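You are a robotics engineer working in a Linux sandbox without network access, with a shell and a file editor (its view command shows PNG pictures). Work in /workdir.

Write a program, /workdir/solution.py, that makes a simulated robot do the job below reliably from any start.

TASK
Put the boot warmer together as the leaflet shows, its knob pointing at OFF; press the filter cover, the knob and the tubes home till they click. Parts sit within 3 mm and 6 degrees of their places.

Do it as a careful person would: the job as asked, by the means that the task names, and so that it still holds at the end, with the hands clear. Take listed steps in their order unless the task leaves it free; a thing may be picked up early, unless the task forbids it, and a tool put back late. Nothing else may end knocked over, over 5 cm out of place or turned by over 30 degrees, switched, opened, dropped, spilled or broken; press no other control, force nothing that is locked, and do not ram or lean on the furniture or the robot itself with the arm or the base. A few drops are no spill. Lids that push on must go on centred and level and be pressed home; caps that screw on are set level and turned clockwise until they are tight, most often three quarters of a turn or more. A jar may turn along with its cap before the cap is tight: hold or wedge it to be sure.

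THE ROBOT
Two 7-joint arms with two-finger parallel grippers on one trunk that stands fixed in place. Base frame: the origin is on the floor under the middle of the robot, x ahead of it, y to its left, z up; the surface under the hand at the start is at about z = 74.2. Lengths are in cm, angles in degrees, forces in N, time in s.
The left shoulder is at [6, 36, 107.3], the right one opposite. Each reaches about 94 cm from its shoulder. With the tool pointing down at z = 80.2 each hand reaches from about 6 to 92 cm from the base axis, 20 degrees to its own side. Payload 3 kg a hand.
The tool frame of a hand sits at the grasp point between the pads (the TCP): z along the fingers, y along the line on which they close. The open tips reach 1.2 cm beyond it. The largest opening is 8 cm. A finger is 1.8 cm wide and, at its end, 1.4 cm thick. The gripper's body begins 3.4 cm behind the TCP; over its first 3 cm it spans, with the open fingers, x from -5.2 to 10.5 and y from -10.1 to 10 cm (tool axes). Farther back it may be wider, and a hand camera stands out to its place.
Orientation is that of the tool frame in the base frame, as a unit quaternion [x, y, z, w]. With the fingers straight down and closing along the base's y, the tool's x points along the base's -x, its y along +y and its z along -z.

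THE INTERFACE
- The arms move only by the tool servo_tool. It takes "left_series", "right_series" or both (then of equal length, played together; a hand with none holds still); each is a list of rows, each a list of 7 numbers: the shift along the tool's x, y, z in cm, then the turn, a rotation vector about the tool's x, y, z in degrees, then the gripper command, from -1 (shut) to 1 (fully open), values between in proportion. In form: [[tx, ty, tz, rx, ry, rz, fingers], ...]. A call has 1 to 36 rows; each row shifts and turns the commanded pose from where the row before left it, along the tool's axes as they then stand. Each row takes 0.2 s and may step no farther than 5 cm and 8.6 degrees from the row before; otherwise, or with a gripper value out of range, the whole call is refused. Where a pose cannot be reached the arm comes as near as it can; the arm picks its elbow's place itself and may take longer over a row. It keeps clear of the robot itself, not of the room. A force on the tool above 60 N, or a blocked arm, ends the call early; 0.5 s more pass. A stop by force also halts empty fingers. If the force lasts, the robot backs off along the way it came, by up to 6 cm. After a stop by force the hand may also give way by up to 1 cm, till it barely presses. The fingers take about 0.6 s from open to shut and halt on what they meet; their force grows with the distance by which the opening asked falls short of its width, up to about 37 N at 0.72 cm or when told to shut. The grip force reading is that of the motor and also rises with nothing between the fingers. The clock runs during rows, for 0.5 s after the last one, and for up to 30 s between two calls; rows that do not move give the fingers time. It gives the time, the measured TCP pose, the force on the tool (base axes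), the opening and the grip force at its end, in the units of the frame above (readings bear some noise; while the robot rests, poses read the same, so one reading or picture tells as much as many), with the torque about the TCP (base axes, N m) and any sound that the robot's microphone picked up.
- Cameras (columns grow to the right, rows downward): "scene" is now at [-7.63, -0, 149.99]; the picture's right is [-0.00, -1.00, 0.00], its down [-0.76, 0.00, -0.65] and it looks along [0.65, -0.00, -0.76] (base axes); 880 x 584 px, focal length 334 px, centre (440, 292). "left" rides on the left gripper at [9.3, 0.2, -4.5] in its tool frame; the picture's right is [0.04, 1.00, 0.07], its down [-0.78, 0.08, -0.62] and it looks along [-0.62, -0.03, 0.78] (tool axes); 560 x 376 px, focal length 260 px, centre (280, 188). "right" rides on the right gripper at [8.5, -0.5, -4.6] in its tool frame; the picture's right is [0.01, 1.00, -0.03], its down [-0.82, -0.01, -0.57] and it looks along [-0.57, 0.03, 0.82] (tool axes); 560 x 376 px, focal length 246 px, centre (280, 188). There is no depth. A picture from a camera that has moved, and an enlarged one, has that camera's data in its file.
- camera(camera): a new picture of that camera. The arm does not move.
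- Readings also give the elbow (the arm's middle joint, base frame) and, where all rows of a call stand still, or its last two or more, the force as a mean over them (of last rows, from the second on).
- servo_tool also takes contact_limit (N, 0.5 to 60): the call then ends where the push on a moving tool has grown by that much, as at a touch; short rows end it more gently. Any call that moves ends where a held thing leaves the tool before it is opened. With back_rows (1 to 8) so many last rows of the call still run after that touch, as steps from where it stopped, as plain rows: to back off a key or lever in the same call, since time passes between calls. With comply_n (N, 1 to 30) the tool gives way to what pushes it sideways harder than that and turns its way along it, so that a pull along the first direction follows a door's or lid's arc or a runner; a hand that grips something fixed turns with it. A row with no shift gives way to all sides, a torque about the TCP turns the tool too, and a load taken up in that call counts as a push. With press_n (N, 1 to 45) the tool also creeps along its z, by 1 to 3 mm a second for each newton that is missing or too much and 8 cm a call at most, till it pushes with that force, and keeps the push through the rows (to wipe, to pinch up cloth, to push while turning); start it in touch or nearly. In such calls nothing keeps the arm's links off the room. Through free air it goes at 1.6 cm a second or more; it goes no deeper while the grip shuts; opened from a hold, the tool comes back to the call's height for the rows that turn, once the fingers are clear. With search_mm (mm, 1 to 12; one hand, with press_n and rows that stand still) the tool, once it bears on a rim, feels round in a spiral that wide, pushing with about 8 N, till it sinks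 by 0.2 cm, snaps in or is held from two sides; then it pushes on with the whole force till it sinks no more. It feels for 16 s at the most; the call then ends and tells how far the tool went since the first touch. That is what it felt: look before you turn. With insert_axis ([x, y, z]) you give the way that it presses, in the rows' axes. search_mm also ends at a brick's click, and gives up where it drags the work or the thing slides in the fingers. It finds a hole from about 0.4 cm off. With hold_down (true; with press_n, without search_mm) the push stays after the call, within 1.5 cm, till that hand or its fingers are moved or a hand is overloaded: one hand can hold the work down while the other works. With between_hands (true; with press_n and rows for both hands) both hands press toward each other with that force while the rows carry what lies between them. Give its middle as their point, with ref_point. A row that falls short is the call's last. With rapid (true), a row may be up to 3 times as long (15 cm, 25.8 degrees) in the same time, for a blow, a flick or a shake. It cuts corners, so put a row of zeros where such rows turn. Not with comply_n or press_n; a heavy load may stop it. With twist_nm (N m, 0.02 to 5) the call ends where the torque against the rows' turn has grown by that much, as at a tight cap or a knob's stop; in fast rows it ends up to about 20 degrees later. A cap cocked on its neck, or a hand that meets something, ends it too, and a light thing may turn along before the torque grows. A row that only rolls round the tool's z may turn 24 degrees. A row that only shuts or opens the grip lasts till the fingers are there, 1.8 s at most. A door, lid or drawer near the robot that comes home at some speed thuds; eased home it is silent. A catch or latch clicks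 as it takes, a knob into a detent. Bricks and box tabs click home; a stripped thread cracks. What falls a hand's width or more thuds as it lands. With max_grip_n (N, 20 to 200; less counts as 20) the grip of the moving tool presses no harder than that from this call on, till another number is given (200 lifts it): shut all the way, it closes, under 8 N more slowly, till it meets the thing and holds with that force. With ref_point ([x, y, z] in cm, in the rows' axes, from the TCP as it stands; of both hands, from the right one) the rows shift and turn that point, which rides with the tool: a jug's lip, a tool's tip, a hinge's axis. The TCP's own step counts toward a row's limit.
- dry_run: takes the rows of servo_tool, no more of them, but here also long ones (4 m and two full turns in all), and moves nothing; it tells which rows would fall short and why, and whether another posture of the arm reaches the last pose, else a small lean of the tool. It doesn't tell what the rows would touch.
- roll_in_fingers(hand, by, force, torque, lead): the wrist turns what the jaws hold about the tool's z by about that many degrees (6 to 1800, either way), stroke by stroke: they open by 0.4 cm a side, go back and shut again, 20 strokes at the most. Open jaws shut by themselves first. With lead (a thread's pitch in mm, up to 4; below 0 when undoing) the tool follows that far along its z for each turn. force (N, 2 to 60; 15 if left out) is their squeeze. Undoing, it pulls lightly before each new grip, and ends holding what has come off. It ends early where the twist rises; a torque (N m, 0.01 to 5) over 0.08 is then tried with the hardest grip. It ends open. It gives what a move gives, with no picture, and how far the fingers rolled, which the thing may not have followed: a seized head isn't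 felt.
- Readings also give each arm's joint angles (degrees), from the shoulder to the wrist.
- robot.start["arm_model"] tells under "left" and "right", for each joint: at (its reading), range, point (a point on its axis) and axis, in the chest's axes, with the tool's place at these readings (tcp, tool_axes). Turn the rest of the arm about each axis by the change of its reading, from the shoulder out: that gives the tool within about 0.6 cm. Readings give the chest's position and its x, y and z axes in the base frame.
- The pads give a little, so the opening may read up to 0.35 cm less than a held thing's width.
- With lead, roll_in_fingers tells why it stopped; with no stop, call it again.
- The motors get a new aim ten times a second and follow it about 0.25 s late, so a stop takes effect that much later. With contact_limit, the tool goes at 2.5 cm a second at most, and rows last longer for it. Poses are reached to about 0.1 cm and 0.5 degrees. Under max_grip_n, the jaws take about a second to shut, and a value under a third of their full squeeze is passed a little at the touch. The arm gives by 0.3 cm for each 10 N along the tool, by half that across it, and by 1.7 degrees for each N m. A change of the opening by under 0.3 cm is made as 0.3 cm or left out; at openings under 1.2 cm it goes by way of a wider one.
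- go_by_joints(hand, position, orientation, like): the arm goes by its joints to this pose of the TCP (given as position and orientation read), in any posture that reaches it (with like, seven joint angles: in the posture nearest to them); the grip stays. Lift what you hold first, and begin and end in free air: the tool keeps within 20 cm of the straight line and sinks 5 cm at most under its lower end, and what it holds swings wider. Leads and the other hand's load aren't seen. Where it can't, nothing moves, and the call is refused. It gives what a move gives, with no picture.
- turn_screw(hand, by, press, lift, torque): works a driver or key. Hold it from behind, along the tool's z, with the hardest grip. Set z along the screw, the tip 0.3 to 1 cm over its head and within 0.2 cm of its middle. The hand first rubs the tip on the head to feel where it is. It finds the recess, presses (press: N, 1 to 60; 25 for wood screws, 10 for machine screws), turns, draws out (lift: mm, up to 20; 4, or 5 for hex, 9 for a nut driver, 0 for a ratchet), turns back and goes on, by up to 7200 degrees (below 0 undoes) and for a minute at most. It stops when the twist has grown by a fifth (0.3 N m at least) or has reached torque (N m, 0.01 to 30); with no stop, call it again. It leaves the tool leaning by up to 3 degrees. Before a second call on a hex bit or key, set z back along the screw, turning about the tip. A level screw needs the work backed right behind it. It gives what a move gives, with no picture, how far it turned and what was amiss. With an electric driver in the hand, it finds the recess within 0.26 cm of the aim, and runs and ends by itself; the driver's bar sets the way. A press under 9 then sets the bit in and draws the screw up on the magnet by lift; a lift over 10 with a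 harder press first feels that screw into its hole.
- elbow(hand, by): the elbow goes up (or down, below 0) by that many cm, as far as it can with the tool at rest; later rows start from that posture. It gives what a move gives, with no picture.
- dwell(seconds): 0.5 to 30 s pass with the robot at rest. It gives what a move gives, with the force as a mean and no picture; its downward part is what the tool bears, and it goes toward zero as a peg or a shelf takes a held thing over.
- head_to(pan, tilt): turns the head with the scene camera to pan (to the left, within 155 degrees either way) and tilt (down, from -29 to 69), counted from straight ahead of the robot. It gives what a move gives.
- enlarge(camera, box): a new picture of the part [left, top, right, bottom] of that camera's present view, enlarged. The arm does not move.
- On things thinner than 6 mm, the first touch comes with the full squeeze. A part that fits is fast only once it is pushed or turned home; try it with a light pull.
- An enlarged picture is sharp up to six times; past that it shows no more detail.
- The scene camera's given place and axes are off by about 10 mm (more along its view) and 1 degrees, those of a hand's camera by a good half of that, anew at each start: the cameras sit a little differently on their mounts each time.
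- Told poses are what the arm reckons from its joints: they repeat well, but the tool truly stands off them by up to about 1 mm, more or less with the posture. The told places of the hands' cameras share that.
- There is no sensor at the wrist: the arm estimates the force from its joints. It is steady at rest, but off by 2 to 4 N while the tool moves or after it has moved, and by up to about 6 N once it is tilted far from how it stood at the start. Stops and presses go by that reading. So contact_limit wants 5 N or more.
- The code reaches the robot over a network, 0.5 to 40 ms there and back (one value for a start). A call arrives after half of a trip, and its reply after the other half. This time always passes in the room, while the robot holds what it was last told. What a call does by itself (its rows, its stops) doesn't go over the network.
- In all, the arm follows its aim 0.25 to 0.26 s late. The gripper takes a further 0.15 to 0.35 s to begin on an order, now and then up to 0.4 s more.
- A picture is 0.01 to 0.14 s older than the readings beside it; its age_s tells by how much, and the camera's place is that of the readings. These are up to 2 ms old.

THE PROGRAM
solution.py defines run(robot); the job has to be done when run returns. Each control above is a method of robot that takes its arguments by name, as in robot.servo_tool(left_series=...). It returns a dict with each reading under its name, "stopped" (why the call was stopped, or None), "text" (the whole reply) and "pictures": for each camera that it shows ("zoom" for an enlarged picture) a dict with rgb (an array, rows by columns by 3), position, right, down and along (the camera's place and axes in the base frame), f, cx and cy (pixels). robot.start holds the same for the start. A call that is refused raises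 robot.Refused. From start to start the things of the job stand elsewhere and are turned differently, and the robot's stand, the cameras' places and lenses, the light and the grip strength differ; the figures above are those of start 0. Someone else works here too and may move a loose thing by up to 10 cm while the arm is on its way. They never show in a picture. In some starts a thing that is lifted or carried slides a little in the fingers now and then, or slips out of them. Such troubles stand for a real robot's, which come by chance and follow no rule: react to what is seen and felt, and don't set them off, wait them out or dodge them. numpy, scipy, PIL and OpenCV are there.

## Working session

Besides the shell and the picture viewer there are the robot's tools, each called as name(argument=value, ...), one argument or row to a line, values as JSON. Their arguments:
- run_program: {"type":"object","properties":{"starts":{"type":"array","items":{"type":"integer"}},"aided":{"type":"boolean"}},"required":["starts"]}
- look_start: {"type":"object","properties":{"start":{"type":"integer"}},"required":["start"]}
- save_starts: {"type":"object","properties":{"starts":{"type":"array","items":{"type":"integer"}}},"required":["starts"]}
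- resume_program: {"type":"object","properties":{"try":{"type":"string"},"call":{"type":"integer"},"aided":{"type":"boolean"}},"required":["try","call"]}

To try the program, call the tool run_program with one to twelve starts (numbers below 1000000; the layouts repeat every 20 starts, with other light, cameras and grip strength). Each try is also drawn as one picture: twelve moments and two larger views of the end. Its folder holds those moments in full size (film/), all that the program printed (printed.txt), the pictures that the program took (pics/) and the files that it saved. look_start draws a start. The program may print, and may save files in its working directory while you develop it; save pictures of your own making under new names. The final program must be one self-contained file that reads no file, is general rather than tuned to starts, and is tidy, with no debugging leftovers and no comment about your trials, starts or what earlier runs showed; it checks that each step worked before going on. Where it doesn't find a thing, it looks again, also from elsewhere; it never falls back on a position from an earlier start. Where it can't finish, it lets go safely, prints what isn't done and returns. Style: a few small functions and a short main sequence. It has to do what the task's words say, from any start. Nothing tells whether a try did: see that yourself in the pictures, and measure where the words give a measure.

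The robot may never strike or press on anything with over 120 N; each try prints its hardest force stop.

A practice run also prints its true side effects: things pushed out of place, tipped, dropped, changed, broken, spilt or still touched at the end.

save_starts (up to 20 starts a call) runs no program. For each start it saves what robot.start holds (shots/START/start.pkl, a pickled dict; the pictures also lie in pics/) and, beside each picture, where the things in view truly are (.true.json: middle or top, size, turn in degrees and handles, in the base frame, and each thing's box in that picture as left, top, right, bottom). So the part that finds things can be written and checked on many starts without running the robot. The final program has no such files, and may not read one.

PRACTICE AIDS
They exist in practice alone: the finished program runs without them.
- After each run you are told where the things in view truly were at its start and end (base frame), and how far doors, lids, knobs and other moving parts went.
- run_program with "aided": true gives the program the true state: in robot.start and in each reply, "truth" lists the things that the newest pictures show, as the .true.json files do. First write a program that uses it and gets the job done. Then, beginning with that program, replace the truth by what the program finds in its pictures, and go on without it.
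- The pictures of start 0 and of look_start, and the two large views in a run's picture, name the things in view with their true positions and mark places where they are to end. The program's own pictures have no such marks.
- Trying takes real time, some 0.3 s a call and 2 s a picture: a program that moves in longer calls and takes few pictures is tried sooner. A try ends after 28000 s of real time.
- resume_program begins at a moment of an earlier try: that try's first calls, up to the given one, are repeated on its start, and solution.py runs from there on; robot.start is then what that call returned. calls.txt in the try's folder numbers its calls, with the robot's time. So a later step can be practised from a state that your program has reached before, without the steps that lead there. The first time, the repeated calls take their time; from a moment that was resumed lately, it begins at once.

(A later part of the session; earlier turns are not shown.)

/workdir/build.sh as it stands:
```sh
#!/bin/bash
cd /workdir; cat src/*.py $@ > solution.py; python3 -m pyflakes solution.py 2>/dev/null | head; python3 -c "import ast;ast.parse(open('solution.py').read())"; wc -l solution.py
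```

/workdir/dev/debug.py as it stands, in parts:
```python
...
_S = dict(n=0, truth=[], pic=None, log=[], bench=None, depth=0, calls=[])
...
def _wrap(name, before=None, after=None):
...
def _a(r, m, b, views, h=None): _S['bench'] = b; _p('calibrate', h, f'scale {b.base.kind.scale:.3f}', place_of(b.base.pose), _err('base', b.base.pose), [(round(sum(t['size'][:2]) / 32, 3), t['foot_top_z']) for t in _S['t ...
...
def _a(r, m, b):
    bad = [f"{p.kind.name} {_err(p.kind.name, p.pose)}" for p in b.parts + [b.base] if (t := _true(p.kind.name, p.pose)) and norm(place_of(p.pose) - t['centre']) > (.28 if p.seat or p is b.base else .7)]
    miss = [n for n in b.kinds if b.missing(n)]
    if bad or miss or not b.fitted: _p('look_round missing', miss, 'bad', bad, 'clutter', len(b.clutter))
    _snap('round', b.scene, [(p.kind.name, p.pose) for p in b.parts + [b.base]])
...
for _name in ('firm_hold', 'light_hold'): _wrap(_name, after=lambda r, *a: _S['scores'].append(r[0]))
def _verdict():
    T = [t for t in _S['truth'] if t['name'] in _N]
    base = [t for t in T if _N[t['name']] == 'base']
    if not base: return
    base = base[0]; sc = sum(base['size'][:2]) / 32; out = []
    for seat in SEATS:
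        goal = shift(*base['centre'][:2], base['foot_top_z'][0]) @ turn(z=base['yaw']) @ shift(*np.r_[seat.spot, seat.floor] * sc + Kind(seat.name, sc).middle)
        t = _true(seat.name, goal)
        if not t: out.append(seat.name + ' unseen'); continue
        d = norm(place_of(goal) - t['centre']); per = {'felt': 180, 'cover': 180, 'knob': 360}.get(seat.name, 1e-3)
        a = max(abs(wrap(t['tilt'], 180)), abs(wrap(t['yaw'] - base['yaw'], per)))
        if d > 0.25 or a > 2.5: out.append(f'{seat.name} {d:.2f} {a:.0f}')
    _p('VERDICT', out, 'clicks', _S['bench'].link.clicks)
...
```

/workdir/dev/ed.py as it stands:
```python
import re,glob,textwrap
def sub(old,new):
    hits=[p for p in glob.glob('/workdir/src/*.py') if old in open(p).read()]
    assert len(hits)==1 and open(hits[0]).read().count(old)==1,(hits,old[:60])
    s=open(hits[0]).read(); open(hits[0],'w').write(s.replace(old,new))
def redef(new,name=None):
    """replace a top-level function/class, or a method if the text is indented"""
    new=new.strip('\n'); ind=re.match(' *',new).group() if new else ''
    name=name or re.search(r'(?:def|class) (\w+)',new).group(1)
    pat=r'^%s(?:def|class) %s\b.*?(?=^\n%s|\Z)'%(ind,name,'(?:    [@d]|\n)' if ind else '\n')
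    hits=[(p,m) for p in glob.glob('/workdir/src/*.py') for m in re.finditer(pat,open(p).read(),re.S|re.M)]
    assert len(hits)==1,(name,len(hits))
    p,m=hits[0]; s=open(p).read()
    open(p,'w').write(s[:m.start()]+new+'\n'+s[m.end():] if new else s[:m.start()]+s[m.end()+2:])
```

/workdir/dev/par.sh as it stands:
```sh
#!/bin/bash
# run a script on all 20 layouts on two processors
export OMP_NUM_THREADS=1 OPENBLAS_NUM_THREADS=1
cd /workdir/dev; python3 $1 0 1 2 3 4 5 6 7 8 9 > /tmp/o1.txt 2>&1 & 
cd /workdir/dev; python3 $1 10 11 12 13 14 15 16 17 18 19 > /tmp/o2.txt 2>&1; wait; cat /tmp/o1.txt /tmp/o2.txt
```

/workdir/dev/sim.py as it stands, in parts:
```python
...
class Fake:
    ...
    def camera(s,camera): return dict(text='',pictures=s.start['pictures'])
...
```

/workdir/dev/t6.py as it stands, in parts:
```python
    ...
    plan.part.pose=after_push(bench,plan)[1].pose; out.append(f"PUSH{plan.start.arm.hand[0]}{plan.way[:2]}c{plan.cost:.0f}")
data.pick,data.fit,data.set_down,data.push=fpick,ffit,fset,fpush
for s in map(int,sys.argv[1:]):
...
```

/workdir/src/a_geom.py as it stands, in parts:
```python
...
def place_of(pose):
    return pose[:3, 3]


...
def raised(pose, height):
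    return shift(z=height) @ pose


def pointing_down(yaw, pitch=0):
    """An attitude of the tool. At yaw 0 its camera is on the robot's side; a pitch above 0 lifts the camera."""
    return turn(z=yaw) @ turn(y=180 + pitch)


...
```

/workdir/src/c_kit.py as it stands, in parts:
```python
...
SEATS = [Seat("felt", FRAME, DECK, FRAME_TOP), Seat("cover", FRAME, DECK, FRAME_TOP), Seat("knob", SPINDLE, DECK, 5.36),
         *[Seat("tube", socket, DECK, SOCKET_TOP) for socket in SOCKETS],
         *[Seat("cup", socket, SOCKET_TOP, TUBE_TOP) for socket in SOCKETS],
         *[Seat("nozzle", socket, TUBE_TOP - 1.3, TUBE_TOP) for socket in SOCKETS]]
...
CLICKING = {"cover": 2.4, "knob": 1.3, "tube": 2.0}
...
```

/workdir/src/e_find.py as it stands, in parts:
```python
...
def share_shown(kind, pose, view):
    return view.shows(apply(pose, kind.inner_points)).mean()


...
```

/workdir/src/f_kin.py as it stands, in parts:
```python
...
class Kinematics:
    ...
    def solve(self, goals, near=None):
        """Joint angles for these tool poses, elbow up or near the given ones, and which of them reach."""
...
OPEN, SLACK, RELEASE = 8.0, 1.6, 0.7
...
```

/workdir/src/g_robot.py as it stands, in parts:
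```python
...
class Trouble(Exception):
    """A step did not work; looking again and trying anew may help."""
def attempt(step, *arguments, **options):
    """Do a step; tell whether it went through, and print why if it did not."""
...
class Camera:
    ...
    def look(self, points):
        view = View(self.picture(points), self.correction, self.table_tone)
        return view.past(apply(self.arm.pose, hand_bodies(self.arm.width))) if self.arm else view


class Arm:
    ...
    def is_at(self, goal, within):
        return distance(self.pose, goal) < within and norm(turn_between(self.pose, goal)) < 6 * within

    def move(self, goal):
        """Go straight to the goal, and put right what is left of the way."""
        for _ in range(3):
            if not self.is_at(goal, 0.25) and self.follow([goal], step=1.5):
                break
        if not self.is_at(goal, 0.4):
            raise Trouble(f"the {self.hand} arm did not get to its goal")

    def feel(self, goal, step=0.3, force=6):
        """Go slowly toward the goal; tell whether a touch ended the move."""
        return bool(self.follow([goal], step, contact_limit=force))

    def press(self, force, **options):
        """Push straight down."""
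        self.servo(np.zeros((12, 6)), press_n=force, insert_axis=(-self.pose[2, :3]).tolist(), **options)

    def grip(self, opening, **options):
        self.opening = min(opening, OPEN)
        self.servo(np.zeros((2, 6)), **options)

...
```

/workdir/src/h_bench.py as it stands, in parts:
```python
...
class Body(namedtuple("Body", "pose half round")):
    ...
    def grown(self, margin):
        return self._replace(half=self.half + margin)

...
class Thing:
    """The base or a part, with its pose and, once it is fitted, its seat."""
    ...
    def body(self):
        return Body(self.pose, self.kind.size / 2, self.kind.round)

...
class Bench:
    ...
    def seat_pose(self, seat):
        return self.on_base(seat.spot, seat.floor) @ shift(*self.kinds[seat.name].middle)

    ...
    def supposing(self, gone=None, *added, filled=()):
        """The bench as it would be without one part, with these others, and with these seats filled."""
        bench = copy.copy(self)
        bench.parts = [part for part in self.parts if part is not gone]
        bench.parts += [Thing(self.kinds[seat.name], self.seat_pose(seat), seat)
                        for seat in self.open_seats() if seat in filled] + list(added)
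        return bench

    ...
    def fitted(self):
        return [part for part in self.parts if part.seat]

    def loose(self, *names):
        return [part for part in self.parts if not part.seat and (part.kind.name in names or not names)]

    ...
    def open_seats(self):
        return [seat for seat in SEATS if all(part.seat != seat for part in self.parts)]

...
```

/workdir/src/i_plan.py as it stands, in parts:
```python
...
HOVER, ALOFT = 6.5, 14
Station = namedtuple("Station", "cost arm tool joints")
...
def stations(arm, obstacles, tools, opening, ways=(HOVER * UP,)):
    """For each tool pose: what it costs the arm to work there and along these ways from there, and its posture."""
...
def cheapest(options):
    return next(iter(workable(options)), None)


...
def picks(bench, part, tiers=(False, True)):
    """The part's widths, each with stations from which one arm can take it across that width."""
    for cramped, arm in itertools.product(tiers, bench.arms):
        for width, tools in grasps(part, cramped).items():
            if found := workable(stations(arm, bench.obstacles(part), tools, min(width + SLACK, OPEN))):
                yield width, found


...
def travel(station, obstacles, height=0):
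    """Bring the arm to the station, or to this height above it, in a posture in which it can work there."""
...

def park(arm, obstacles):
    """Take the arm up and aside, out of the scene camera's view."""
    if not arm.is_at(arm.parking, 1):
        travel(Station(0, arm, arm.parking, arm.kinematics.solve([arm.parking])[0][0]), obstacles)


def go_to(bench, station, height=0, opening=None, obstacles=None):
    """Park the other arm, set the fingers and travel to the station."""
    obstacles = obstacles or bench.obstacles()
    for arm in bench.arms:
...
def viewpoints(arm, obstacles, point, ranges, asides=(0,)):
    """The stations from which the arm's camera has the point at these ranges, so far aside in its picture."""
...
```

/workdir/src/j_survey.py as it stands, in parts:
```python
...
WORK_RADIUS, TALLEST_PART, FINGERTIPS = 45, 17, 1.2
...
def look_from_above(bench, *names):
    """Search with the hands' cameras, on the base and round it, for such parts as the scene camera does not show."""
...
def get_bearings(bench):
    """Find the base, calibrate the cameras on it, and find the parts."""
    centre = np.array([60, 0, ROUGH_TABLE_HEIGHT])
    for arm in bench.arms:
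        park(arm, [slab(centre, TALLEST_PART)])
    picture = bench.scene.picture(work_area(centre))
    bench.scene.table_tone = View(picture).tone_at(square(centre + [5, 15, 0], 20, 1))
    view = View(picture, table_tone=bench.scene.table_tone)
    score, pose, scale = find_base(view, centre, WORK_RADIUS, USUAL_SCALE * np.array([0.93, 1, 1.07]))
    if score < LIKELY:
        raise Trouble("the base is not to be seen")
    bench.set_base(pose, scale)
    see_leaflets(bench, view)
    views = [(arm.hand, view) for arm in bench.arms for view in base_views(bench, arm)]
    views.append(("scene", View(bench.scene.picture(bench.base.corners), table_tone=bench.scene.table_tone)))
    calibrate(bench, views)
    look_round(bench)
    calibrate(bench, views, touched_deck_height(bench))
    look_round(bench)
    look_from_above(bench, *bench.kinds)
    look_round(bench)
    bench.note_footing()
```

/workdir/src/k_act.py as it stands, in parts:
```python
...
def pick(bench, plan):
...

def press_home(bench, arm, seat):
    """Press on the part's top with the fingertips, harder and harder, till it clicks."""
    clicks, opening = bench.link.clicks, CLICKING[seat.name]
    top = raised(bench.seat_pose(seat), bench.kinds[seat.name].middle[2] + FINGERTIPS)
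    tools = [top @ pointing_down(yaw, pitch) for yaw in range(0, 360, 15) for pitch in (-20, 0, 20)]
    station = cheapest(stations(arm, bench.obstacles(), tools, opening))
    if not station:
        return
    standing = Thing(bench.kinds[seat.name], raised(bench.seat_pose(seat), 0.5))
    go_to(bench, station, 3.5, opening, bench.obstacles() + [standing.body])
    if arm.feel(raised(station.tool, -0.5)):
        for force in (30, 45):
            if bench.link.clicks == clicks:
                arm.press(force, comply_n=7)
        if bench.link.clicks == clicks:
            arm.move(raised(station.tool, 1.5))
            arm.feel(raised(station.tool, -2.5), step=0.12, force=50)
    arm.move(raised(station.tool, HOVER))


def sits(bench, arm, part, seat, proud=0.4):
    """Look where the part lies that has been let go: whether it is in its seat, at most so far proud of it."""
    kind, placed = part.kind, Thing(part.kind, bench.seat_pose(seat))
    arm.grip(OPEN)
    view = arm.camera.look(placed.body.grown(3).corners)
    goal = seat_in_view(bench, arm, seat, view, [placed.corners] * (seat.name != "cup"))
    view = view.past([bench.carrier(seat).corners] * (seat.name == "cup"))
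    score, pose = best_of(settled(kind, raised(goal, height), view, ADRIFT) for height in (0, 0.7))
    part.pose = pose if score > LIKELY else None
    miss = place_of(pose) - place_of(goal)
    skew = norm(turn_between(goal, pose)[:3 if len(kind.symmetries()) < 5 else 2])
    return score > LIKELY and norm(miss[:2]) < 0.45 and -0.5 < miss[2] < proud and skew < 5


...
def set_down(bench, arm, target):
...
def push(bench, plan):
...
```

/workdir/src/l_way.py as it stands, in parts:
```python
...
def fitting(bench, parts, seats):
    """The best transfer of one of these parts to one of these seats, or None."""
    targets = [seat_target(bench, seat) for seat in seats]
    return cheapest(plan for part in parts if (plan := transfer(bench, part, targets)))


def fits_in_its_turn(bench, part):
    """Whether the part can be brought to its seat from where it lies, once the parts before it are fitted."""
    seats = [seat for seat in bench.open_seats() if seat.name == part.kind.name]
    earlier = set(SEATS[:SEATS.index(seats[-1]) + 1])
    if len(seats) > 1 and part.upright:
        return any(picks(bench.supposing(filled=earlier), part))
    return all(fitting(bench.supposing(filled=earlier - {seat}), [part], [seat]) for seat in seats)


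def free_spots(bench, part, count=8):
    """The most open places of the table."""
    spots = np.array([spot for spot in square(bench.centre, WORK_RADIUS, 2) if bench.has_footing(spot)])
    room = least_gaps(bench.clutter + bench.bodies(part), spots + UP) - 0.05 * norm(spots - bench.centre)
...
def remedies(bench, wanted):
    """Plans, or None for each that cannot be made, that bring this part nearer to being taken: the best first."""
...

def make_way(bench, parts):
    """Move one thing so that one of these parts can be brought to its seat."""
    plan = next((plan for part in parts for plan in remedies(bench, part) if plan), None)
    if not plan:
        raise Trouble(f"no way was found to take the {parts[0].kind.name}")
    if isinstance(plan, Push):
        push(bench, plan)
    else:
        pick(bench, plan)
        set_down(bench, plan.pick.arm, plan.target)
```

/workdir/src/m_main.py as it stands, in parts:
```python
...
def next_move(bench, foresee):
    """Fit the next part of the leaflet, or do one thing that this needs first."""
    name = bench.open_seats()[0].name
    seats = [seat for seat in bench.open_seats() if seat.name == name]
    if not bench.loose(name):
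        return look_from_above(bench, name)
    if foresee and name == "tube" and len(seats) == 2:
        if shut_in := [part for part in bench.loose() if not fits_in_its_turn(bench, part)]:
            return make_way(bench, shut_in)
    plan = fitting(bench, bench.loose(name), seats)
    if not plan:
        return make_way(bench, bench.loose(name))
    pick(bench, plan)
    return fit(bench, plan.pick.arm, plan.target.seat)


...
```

```bash
cd /workdir/dev && python3 - <<'EOF'
from ed import *
redef('''
def park(arm, obstacles):
    """Take the arm up and aside, out of the scene camera's view, elbow and all."""
    if not arm.is_at(arm.parking, 1):
        (joints,), _ = arm.kinematics.solve([arm.parking])
        travel(Station(0, arm, arm.parking, joints), obstacles)
        if np.abs(arm.joints - joints).max() > 30:
            attempt(arm.go_by_joints, joints)
''')
redef('''
def fits_in_its_turn(bench, part):
    """Whether the part can be brought to its seat with room to spare, once the parts before it are fitted."""
    seats = [seat for seat in bench.open_seats() if seat.name == part.kind.name]
    for seat in seats:
        later = bench.supposing(filled=set(SEATS[:SEATS.index(seats[-1]) + 1]) - {seat})
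        wary = later.supposing()
        wary.clutter = bench.clutter + [body.grown(1.2) for body in bench.leaflets + [t.body for t in later.fitted]]
        if not any(picks(wary, part)) or not (part.kind.name == "nozzle" or fitting(later, [part], [seat])):
            return False
    return True
''')
redef('''
def press_home(bench, arm, seat):
    """Press on the part's top with the fingertips, harder and harder, till it clicks. Tell which arm did."""
    clicks, opening = bench.link.clicks, CLICKING[seat.name]
    top = raised(bench.seat_pose(seat), bench.kinds[seat.name].middle[2] + FINGERTIPS)
    tools = [top @ pointing_down(yaw, pitch) for yaw in range(0, 360, 15) for pitch in (-20, 0, 20)]
    station = cheapest(option._replace(cost=option.cost + (other is not arm)) for other in bench.arms
                       for option in stations(other, bench.obstacles(), tools, opening))
    if not station:
        return arm
    arm, standing = station.arm, Thing(bench.kinds[seat.name], raised(bench.seat_pose(seat), 0.5))
    go_to(bench, station, 3.5, opening, bench.obstacles() + [standing.body])
    if arm.feel(raised(station.tool, -0.5)):
        for force in (30, 45):
            if bench.link.clicks == clicks:
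                arm.press(force, comply_n=7)
        if bench.link.clicks == clicks:
            arm.move(raised(station.tool, 1.5))
            arm.feel(raised(station.tool, -2.5), step=0.12, force=50)
    arm.move(raised(station.tool, HOVER))
    return arm


def good_view(bench, arm, thing):
    """The thing as the arm's camera sees it, from another station if too little of it shows from this one."""
    arm.grip(OPEN)
    view, obstacles = arm.camera.look(thing.body.grown(3).corners), bench.obstacles() + [thing.body]
    if share_shown(thing.kind, thing.pose, view) > 0.6:
        return view
    for station in viewpoints(arm, obstacles, place_of(thing.pose), (24, 30))[:1]:
        go_to(bench, station, obstacles=obstacles)
    return arm.camera.look(thing.body.grown(3).corners)
''','press_home')
sub('''    arm.grip(OPEN)
    view = arm.camera.look(placed.body.grown(3).corners)
''','''    view = good_view(bench, arm, placed)
''')
sub("        press_home(bench, arm, seat)\n    clicked","        arm = press_home(bench, arm, seat)\n    clicked")
redef('''
def make_way(bench, parts):
    """Move one thing so that one of these parts can be brought to its seat, or else have another look at them."""
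    plan = next((plan for part in parts for plan in remedies(bench, part) if plan), None)
    if isinstance(plan, Push):
        push(bench, plan)
    elif plan:
        pick(bench, plan)
        set_down(bench, plan.pick.arm, plan.target)
    else:
        bench.parts = [part for part in bench.parts if part not in parts]
        look_from_above(bench, *{part.kind.name for part in parts})
        raise Trouble(f"no way was found to take the {parts[0].kind.name}")
''')
s=open('debug.py').read()
s=s.replace("def _verdict():",'''def _a(r, m, arm, obstacles):
    d = arm.joints - arm.kinematics.solve([arm.parking])[0][0]
    if not m: _S['calls'].append(f'parked {arm.hand} {d.round()}')
_wrap('park', lambda arm, obstacles: arm.is_at(arm.parking, 1), _a)
def _verdict():''')
open('debug.py','w').write(s)
EOF
sed -i 's/^data.pick,data.fit/data.look_from_above=lambda *a:None\ndata.pick,data.fit/' t6.py; ./par.sh t6.py | sed 's/ cuR2\/0//g; s/ cuL2\/0//g; s/ no[LR]0\/0 / /g' | cut -c1-260
```

```text
0 feL2/8 coR4/0 knL4/0 noL2/15(moved [58.5 32. ]->[78.1 -3.7] t0) tuR8/45 tuL15/33 noR2/15 [22s max 10]
1 feL1/0 coR6/30 knL4/0 tuR8/45 tuL8/30 noL4/30 [11s max 6]
2 feR1/0 coR6/0 knR4/0 cuR4/0(moved [ 74.6 -24. ]->[52.   5.2] t0) PUSHl[-0.8 -4.4]c2 tuL13/16(moved [75.8 -0.2]->[72.  -0.8] t90) tuR8/30 tuL10/15 noR0/0 [35s max 10]
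3 feL3/15 coR4/0 knR4/0 cuR5/15(moved [ 80.8 -25.4]->[ 46.4 -16.6] t0) noR1/0(moved [ 81.  -12.4]->[48.4 -0.6] t0) tuR8/45 tuL11/15 noR0/0 [24s max 7]
4 tuL0/0(moved [69.5 10.6]->[ 48.6 -18.6] t0) feL4/23 coR4/0 knR6/30 tuL0/0 tuL8/45 noL0/0 [13s max 6]
5 feR1/0 coR3/0 knR4/0 tuR8/45 tuL13/0 noL2/15 [20s max 14]
6 feR1/0 coR3/0 knR7/0 tuR11/20(moved [81.6 -8.5]->[53.6  8.2] t90) tuR9/30 tuR10/15 cuL3/15 noR1/0 [17s max 6]
7 feL5/30 coL4/0 knR4/0 tuL8/45 tuR8/45 cuR3/15 noR1/0 [14s max 9]
8 feL2/0 coL4/0 knR4/0 PUSHl[-3.  -0.1]c4 PUSHl[ 0.1 -4.5]c2 tuR12/33(moved [79.1  4.3]->[52.8 30.8] t90) tuR8/45 tuL10/15 cuL3/15 noR0/0 [53s max 25]
9 feR1/0 coL4/0 knR3/0 tuR8/45 tuR8/45 noL0/0 [13s max 7]
10 feR1/0 coL6/30 knL4/0 tuR0/0 tuR8/45 noR0/0 [12s max 7]
11 feR2/0 coL4/15 knR4/0 tuR8/45 tuL11/15 cuR3/15 noL0/0 [10s max 6]
12 noL0/0(moved [55.9 34.9]->[49.4  2.9] t0) feL2/0 coR6/15 knL3/0 tuR10/20(moved [83.3  4.7]->[47.4 28.9] t90) tuL8/45 tuL15/17 noL0/0 [35s max 13]
13 feL3/7 coR4/0 knL3/0 noL0/0(moved [74.8  6.5]->[46.7 -0.7] t0) tuR9/30 tuL10/15 noL0/0 [23s max 9]
14 feL1/0 coR8/30 knL4/15 PUSHr[-2.9  0.6]c3 tuR9/16(moved [ 74.8 -15.5]->[58.3 26.4] t90) tuR1/0 tuL9/30 noR0/0 [28s max 9]
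15 feL1/0 PUSHl[ 2.5 -1.6]c1 PUSHl[-2.4 -3.8]c4 coL8/0 knR10/45(moved [ 25.4 -40. ]->[ 54.  -40.7] t0) knR4/15 tuL0/0 tuL8/30 cuR3/15 cuL3/0 noL0/0 [17s max 7]
16 feR1/0 coR4/0 knR3/0 tuR8/45 tuR9/45 cuL3/0 cuR3/15 noR0/0 [13s max 8]
17 feL2/15 coR6/0 knR12/30 PUSHl[ 0.1 -7. ]c3 tuL12/33(moved [66.7 -0.3]->[61.6 33.2] t90) tuL9/30 tuL10/15 noR0/0 [29s max 11]
18 noR0/0(moved [ 60.  -26.3]->[43.2 12.2] t0) feR0/0 noL1/0(moved [72.2 11.6]->[ 57.2 -21.8] t0) coL9/22 knL4/0 tuR8/45 tuR8/45 noR0/0 [14s max 7]
19 feL1/0 coL4/15 knL5/15 cuR8/7(moved [ 74.3 -16.8]->[42.1 -9. ] t0) tuR8/45 tuR9/30 noR0/0 [20s max 8]
```

```bash
cd /workdir/dev && python3 - <<'EOF'
from ed import *
sub('''    if not bench.loose(name):
        return look_from_above(bench, name)
''','''    look_from_above(bench, *bench.kinds)
    if not bench.loose(name):
        raise Trouble(f"no {name} is to be seen")
''')
EOF
cd .. && ./build.sh dev/debug.py
```

```text
1950 solution.py
```

run_program(
  starts=[42,46,48,43,52,54,57,58],
  aided=true,
)

```text
start 42: the program ran to its end; ended at 659 s after 259 calls; force stops 0; side effects: none; picture: runs/026_start42/film.png
truly, at the start (base frame, cm): boot warmer base middle [62.0, -18.8, 78.1], turned -109.0 degrees; felt filter middle [54.0, 6.2, 75.3], turned -147.0 degrees; drip cup middle [56.2, -41.7, 75.3], turned 75.0 degrees; nozzle middle [65.3, 10.6, 78.0], turned -53.0 degrees; drip cup middle [74.6, -24.0, 75.3], turned -8.0 degrees; nozzle middle [45.4, -9.4, 78.0], turned 17.0 degrees; filter cover middle [43.3, -18.0, 75.6], turned -92.0 degrees; timer knob middle [73.0, -36.9, 75.3], turned 93.0 degrees; air tube middle [76.5, 3.6, 76.2], turned -8.0 degrees; air tube middle [45.5, -39.5, 76.2], turned 124.0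 degrees; worn sole brush middle [63.7, 23.3, 76.6], turned -93.0 degrees
truly, at the end (base frame, cm): boot warmer base middle [62.2, -18.8, 78.1], turned -110.0 degrees; felt filter middle [60.3, -13.5, 80.4], turned -110.0 degrees; drip cup middle [63.4, -25.8, 82.6], turned 113.0 degrees; nozzle middle [67.7, -14.4, 96.3], turned -85.0 degrees; drip cup middle [67.6, -14.3, 82.6], turned 109.0 degrees; nozzle middle [63.5, -25.8, 96.3], turned -4.0 degrees; filter cover middle [60.2, -13.4, 80.7], turned -110.0 degrees; timer knob middle [56.8, -22.1, 80.5], turned -109.0 degrees; air tube middle [63.5, -25.8, 87.0], turned -175.0 degrees; air tube middle [67.6, -14.3, 87.0], turned -79.0 degrees; thumb nut middle [50.2, 44.4, 78.0], turned -95.0 degrees; boot scraper middle [60.3, 43.4, 79.4], turned -95.0 degrees
truly, parts that move: light switch rocker turns from -7 (shut) to 7 (open) degrees: 7 at the start, 7 to 7 on the way, 7 at the end
Not done: the tube clicked, but does not look as if it sat right.
real 509 s, cpu 90

start 46: the program ran to its end; ended at 637 s after 232 calls; force stops 0; side effects: none; picture: runs/026_start46/film.png
truly, at the start (base frame, cm): boot warmer base middle [65.6, -13.8, 76.7], turned -79.0 degrees; felt filter middle [52.4, 1.4, 74.0], turned -59.0 degrees; drip cup middle [82.3, 11.1, 74.0], turned -63.0 degrees; nozzle middle [64.2, 2.9, 76.7], turned -158.0 degrees; drip cup middle [72.1, -44.9, 74.0], turned -111.0 degrees; nozzle middle [48.1, -30.5, 76.7], turned -119.0 degrees; filter cover middle [63.1, -42.2, 74.3], turned 111.0 degrees; timer knob middle [82.8, -25.9, 74.0], turned 25.0 degrees; air tube middle [81.6, -8.5, 74.9], turned -17.0 degrees; air tube middle [66.4, -31.3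, 74.9], turned -104.0 degrees; worn sole brush middle [70.9, 22.1, 75.2], turned -70.0 degrees; thumb nut middle [55.6, 34.5, 76.5], turned -68.0 degrees; boot scraper middle [64.5, 38.0, 77.8], turned -68.0 degrees; new sole brush middle [64.5, 38.0, 76.0], turned -68.0 degrees; thumb nut middle [73.5, 41.6, 76.5], turned -68.0 degrees
truly, at the end (base frame, cm): boot warmer base middle [65.6, -13.8, 76.7], turned -79.0 degrees; felt filter middle [61.2, -10.1, 79.1], turned -79.0 degrees; drip cup middle [68.0, -7.2, 81.2], turned -109.0 degrees; nozzle middle [70.2, -19.1, 94.9], turned -139.0 degrees; drip cup middle [70.1, -19.1, 81.2], turned -95.0 degrees; nozzle middle [67.9, -7.2, 94.9], turned -92.0 degrees; filter cover middle [61.2, -10.2, 79.4], turned 101.0 degrees; timer knob middle [62.7, -19.4, 79.1], turned -79.0 degrees; air tube middle [67.9, -7.2, 85.6], turned -78.0 degrees; air tube middle [70.2, -19.1, 85.6], turned -95.0 degrees
truly, parts that move: light switch rocker turns from -7 (shut) to 7 (open) degrees: 7 at the start, 7 to 7 on the way, 7 at the end
The boot warmer is put together.
real 575 s, cpu 111

start 48: the program ran to its end; ended at 824 s after 284 calls; force stops 0; side effects: none; picture: runs/026_start48/film.png
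truly, at the start (base frame, cm): boot warmer base middle [66.8, 10.8, 77.3], turned -88.0 degrees; felt filter middle [51.6, 25.7, 74.5], turned -101.0 degrees; drip cup middle [78.2, 27.7, 74.4], turned 38.0 degrees; nozzle middle [53.4, 16.5, 77.2], turned 136.0 degrees; drip cup middle [51.2, -18.1, 74.4], turned 115.0 degrees; nozzle middle [76.4, -18.6, 77.2], turned -161.0 degrees; filter cover middle [49.0, -4.4, 74.7], turned 0.0 degrees; timer knob middle [67.5, -11.0, 74.5], turned 110.0 degrees; air tube middle [73.8, 37.6, 75.4], turned 75.0 degrees; air tube middle [81.4, 8.2, 75.4], turned -178.0 degrees; worn sole brush middle [57.2, 46.8, 75.6], turned -86.0 degrees; thumb nut middle [56.3, 67.2, 77.0], turned -97.0 degrees; leaflet middle [95.7, 9.2, 86.1], turned -91.0 degrees; boot scraper middle [65.9, 66.1, 78.3], turned -97.0 degrees
truly, at the end (base frame, cm): boot warmer base middle [66.8, 10.8, 77.3], turned -88.0 degrees; felt filter middle [62.8, 15.1, 79.7], turned -89.0 degrees; drip cup middle [70.6, 4.8, 81.8], turned 68.0 degrees; nozzle middle [70.1, 17.1, 95.8], turned 120.0 degrees; drip cup middle [70.1, 17.2, 81.8], turned 164.0 degrees; nozzle middle [70.7, 4.7, 95.8], turned -110.0 degrees; filter cover middle [62.8, 15.1, 79.9], turned 92.0 degrees; timer knob middle [63.0, 5.6, 79.7], turned -87.0 degrees; air tube middle [70.1, 17.1, 86.3], turned 92.0 degrees; air tube middle [70.6, 4.8, 86.3], turned -38.0 degrees; worn sole brush middle [57.2, 46.8, 75.6], turned -86.0 degrees
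truly, parts that move: light switch rocker turns from -7 (shut) to 7 (open) degrees: 7 at the start, 7 to 7 on the way, 7 at the end
The boot warmer is put together.
real 694 s, cpu 165

start 43: the program ran to its end; ended at 1466 s after 466 calls; force stops 0; side effects: none; picture: runs/026_start43/film.png
truly, at the start (base frame, cm): boot warmer base middle [66.4, -16.6, 77.0], turned -93.0 degrees; felt filter middle [63.1, 7.5, 74.2], turned -130.0 degrees; drip cup middle [48.5, -38.6, 74.1], turned 119.0 degrees; nozzle middle [57.3, 16.5, 76.9], turned -128.0 degrees; drip cup middle [80.8, -25.4, 74.1], turned 111.0 degrees; nozzle middle [81.0, -12.4, 76.9], turned 53.0 degrees; filter cover middle [50.1, -16.1, 74.4], turned -161.0 degrees; timer knob middle [51.8, -5.9, 74.2], turned 132.0 degrees; air tube middle [77.1, 11.1, 75.1], turned 54.0 degrees; air tube middle [70.3, -38.9, 75.1], turned 21.0 degrees; worn sole brush middle [67.5, 23.9, 75.4], turned -96.0 degrees
truly, at the end (base frame, cm): boot warmer base middle [66.4, -16.5, 77.0], turned -93.0 degrees; felt filter middle [62.9, -11.8, 79.4], turned -93.0 degrees; drip cup middle [70.3, -10.6, 81.5], turned -173.0 degrees; nozzle middle [57.3, 16.5, 76.9], turned -128.0 degrees; drip cup middle [69.7, -22.9, 81.5], turned 40.0 degrees; nozzle middle [48.5, -0.5, 76.9], turned 74.0 degrees; filter cover middle [62.9, -11.9, 79.6], turned -93.0 degrees; timer knob middle [62.2, -21.3, 79.4], turned -92.0 degrees; air tube middle [69.7, -22.9, 86.0], turned -87.0 degrees; air tube middle [70.3, -10.5, 86.0], turned -93.0 degrees; thumb nut middle [55.8, 44.7, 76.7], turned -98.0 degrees
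Not done: the tube clicked, but does not look as if it sat right; a cup is not fitted; a nozzle is not fitted; a nozzle is not fitted.
real 925 s, cpu 158

start 52: the program ran to its end; ended at 661 s after 256 calls; force stops 0; side effects: none; picture: runs/026_start52/film.png
truly, at the start (base frame, cm): boot warmer base middle [65.4, 14.9, 77.5], turned -95.0 degrees; felt filter middle [46.0, 35.6, 74.9], turned -101.0 degrees; drip cup middle [63.4, -13.2, 74.8], turned 150.0 degrees; nozzle middle [55.9, 34.9, 77.5], turned -94.0 degrees; drip cup middle [50.6, -9.4, 74.8], turned -80.0 degrees; nozzle middle [63.9, -2.2, 77.5], turned -18.0 degrees; filter cover middle [81.8, -7.7, 75.1], turned 157.0 degrees; timer knob middle [72.0, 33.6, 74.9], turned -173.0 degrees; air tube middle [71.9, 39.6, 75.7], turned -82.0 degrees; air tube middle [83.3, 4.7, 75.7], turned 169.0 degrees; worn sole brush middle [63.4, 50.4, 76.1], turned -87.0 degrees; boot scraper middle [56.1, 65.1, 78.7], turned -85.0 degrees
truly, at the end (base frame, cm): boot warmer base middle [65.4, 14.9, 77.5], turned -95.0 degrees; felt filter middle [62.3, 19.5, 79.8], turned -95.0 degrees; drip cup middle [68.2, 8.7, 81.8], turned 129.0 degrees; nozzle middle [68.2, 8.8, 95.0], turned -129.0 degrees; drip cup middle [69.3, 20.4, 81.8], turned -7.0 degrees; nozzle middle [69.3, 20.5, 95.0], turned -7.0 degrees; filter cover middle [62.2, 19.5, 80.0], turned 85.0 degrees; timer knob middle [61.2, 10.6, 79.8], turned -95.0 degrees; air tube middle [69.3, 20.4, 86.0], turned 100.0 degrees; air tube middle [68.2, 8.8, 86.0], turned -111.0 degrees; thumb nut middle [46.5, 64.2, 77.4], turned -85.0 degrees; boot scraper middle [56.1, 65.1, 78.7], turned -85.0 degrees;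 new sole brush middle [56.1, 65.1, 76.9], turned -85.0 degrees
The boot warmer is put together.
real 554 s, cpu 96

start 54: the program ran to its end; ended at 1109 s after 307 calls; force stops 0; side effects: warmer tube on the floor; picture: runs/026_start54/film.png
truly, at the start (base frame, cm): boot warmer base middle [64.3, 2.4, 78.1], turned -76.0 degrees; felt filter middle [58.6, 21.4, 75.3], turned -32.0 degrees; drip cup middle [45.8, -24.8, 75.3], turned -117.0 degrees; nozzle middle [49.1, 14.0, 78.1], turned 50.0 degrees; drip cup middle [43.4, -8.5, 75.3], turned 163.0 degrees; nozzle middle [64.1, -18.5, 78.1], turned -19.0 degrees; filter cover middle [55.8, -16.0, 75.6], turned -90.0 degrees; timer knob middle [68.9, 20.0, 75.3], turned 104.0 degrees; air tube middle [77.9, -1.7, 81.9], turned -18.0 degrees; air tube middle [77.1, -16.1, 76.2], turned 0.0 degrees; worn sole brush middle [56.8, 41.3, 76.6], turned -91.0 degrees; leaflet middle [92.1, 3.8, 87.7], turned -92.0 degrees
truly, at the end (base frame, cm): boot warmer base middle [64.5, 2.7, 78.1], turned -77.0 degrees; felt filter middle [59.8, 6.2, 80.5], turned -77.0 degrees; drip cup middle [45.8, -24.8, 75.3], turned -117.0 degrees; nozzle middle [49.1, 14.0, 78.1], turned 50.0 degrees; drip cup middle [43.4, -8.5, 75.3], turned 163.0 degrees; nozzle middle [64.6, -21.5, 78.1], turned -38.0 degrees; filter cover middle [59.8, 6.2, 80.8], turned -77.0 degrees; timer knob middle [61.8, -3.1, 80.6], turned -77.0 degrees; air tube middle [48.1, -0.1, 2.3], turned 66.0 degrees; air tube middle [66.6, 9.5, 87.1], turned 3.0 degrees; thumb nut middle [46.1, 59.6, 78.0], turned -85.0 degrees; boot scraper middle [56.2, 60.4, 79.4], turned -85.0 degrees; new sole brush middle [56.2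, 60.4, 77.4], turned -85.0 degrees; worn sole brush middle [56.8, 41.3, 76.6], turned -91.0 degrees
truly, parts that move: light switch rocker turns from -7 (shut) to 7 (open) degrees: 7 at the start, 7 to 7 on the way, 7 at the end
Not done: a tube is not fitted; a cup is not fitted; a cup is not fitted; a nozzle is not fitted; a nozzle is not fitted.
real 898 s, cpu 291

start 57: the program ran to its end; ended at 1496 s after 485 calls; force stops 0; side effects: none; picture: runs/026_start57/film.png
truly, at the start (base frame, cm): boot warmer base middle [51.6, 5.2, 76.8], turned -81.0 degrees; felt filter middle [40.5, -14.9, 74.1], turned 78.0 degrees; drip cup middle [64.2, -14.4, 74.1], turned -124.0 degrees; nozzle middle [39.3, 24.8, 76.7], turned -176.0 degrees; drip cup middle [54.6, -10.7, 74.1], turned -109.0 degrees; nozzle middle [40.0, -6.4, 76.7], turned -148.0 degrees; filter cover middle [37.8, 6.1, 74.3], turned -41.0 degrees; timer knob middle [32.1, 34.5, 74.1], turned 75.0 degrees; air tube middle [52.0, 27.4, 75.0], turned -143.0 degrees; air tube middle [66.6, 6.2, 75.0], turned 1.0 degrees; worn sole brush middle [39.7, 41.7, 75.4], turned -100.0 degrees; leaflet middle [82.3, 18.0, 86.9], turned -91.0 degrees; boot scraper middle [47.0, 60.9, 78.1], turned -80.0 degrees; new sole brush middle [47.0, 60.9, 76.2], turned -80.0 degrees; thumb nut middle [37.2, 59.3, 76.8], turned -80.0 degrees; thumb nut middle [56.9, 62.6, 76.8], turned -80.0 degrees
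truly, at the end (base frame, cm): boot warmer base middle [51.6, 5.2, 76.8], turned -81.0 degrees; felt filter middle [47.2, 8.9, 79.1], turned 100.0 degrees; drip cup middle [55.9, -0.2, 81.2], turned -114.0 degrees; nozzle middle [54.0, 11.7, 94.7], turned 151.0 degrees; drip cup middle [54.0, 11.7, 81.2], turned -108.0 degrees; nozzle middle [56.0, -0.1, 94.7], turned -127.0 degrees; filter cover middle [47.2, 8.9, 79.4], turned -81.0 degrees; timer knob middle [48.5, -0.2, 79.1], turned -80.0 degrees; air tube middle [54.0, 11.7, 85.5], turned 39.0 degrees; air tube middle [56.0, -0.1, 85.5], turned -140.0 degrees; thumb nut middle [37.2, 59.3, 76.8], turned -80.0 degrees; boot scraper middle [47.0, 60.9, 78.1], turned -80.0 degrees; worn sole brush middle [39.7, 41.7, 75.4], turned -100.0 degrees; new sole brush middle [47.0, 60.9, 76.2], turned -80.0 degrees; thumb nut middle [56.9, 62.6, 76.8], turned -80.0 degrees
Not done: a nozzle is not fitted.
real 1027 s, cpu 221

start 58: the program ran to its end; ended at 700 s after 268 calls; force stops 0; side effects: none; picture: runs/026_start58/film.png
truly, at the start (base frame, cm): boot warmer base middle [57.2, 0.2, 77.9], turned -99.0 degrees; felt filter middle [61.6, -18.7, 74.9], turned -97.0 degrees; drip cup middle [70.4, -24.6, 74.9], turned -31.0 degrees; nozzle middle [72.2, 11.6, 77.8], turned 151.0 degrees; drip cup middle [40.2, -0.5, 74.9], turned 81.0 degrees; nozzle middle [60.0, -26.3, 77.8], turned -31.0 degrees; filter cover middle [67.9, 18.9, 75.2], turned -15.0 degrees; timer knob middle [45.1, -24.8, 74.9], turned -59.0 degrees; air tube middle [48.2, 21.2, 75.9], turned -114.0 degrees; air tube middle [39.9, -15.2, 75.9], turned -33.0 degrees; worn sole brush middle [59.2, 38.6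, 76.1], turned -86.0 degrees; leaflet middle [87.0, -3.0, 86.5], turned -91.0 degrees; boot scraper middle [48.1, 56.6, 78.7], turned -92.0 degrees; thumb nut middle [57.8, 56.3, 77.4], turned -92.0 degrees; new sole brush middle [48.1, 56.6, 76.8], turned -92.0 degrees
truly, at the end (base frame, cm): boot warmer base middle [57.2, 0.2, 77.9], turned -99.0 degrees; felt filter middle [54.0, 5.6, 80.4], turned -99.0 degrees; drip cup middle [59.9, -6.9, 82.7], turned 3.0 degrees; nozzle middle [62.0, 6.1, 97.5], turned 150.0 degrees; drip cup middle [61.9, 6.1, 82.7], turned 134.0 degrees; nozzle middle [59.9, -6.8, 97.5], turned -20.0 degrees; filter cover middle [54.0, 5.6, 80.7], turned -99.0 degrees; timer knob middle [52.1, -4.3, 80.4], turned -99.0 degrees; air tube middle [62.0, 6.1, 87.4], turned -84.0 degrees; air tube middle [59.9, -6.8, 87.4], turned -84.0 degrees; thumb nut middle [38.4, 57.0, 77.4], turned -92.0 degrees; boot scraper middle [48.1, 56.6, 78.7], turned -92.0 degrees; new sole brush middle [48.1, 56.6, 76.8], turned -92.0 degrees; thumb nut middle [57.8, 56.3, 77.4], turned -92.0 degrees
truly, parts that move: light switch rocker turns from -7 (shut) to 7 (open) degrees: 7 at the start, 7 to 7 on the way, 7 at the end
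The boot warmer is put together.
real 581 s, cpu 92
```

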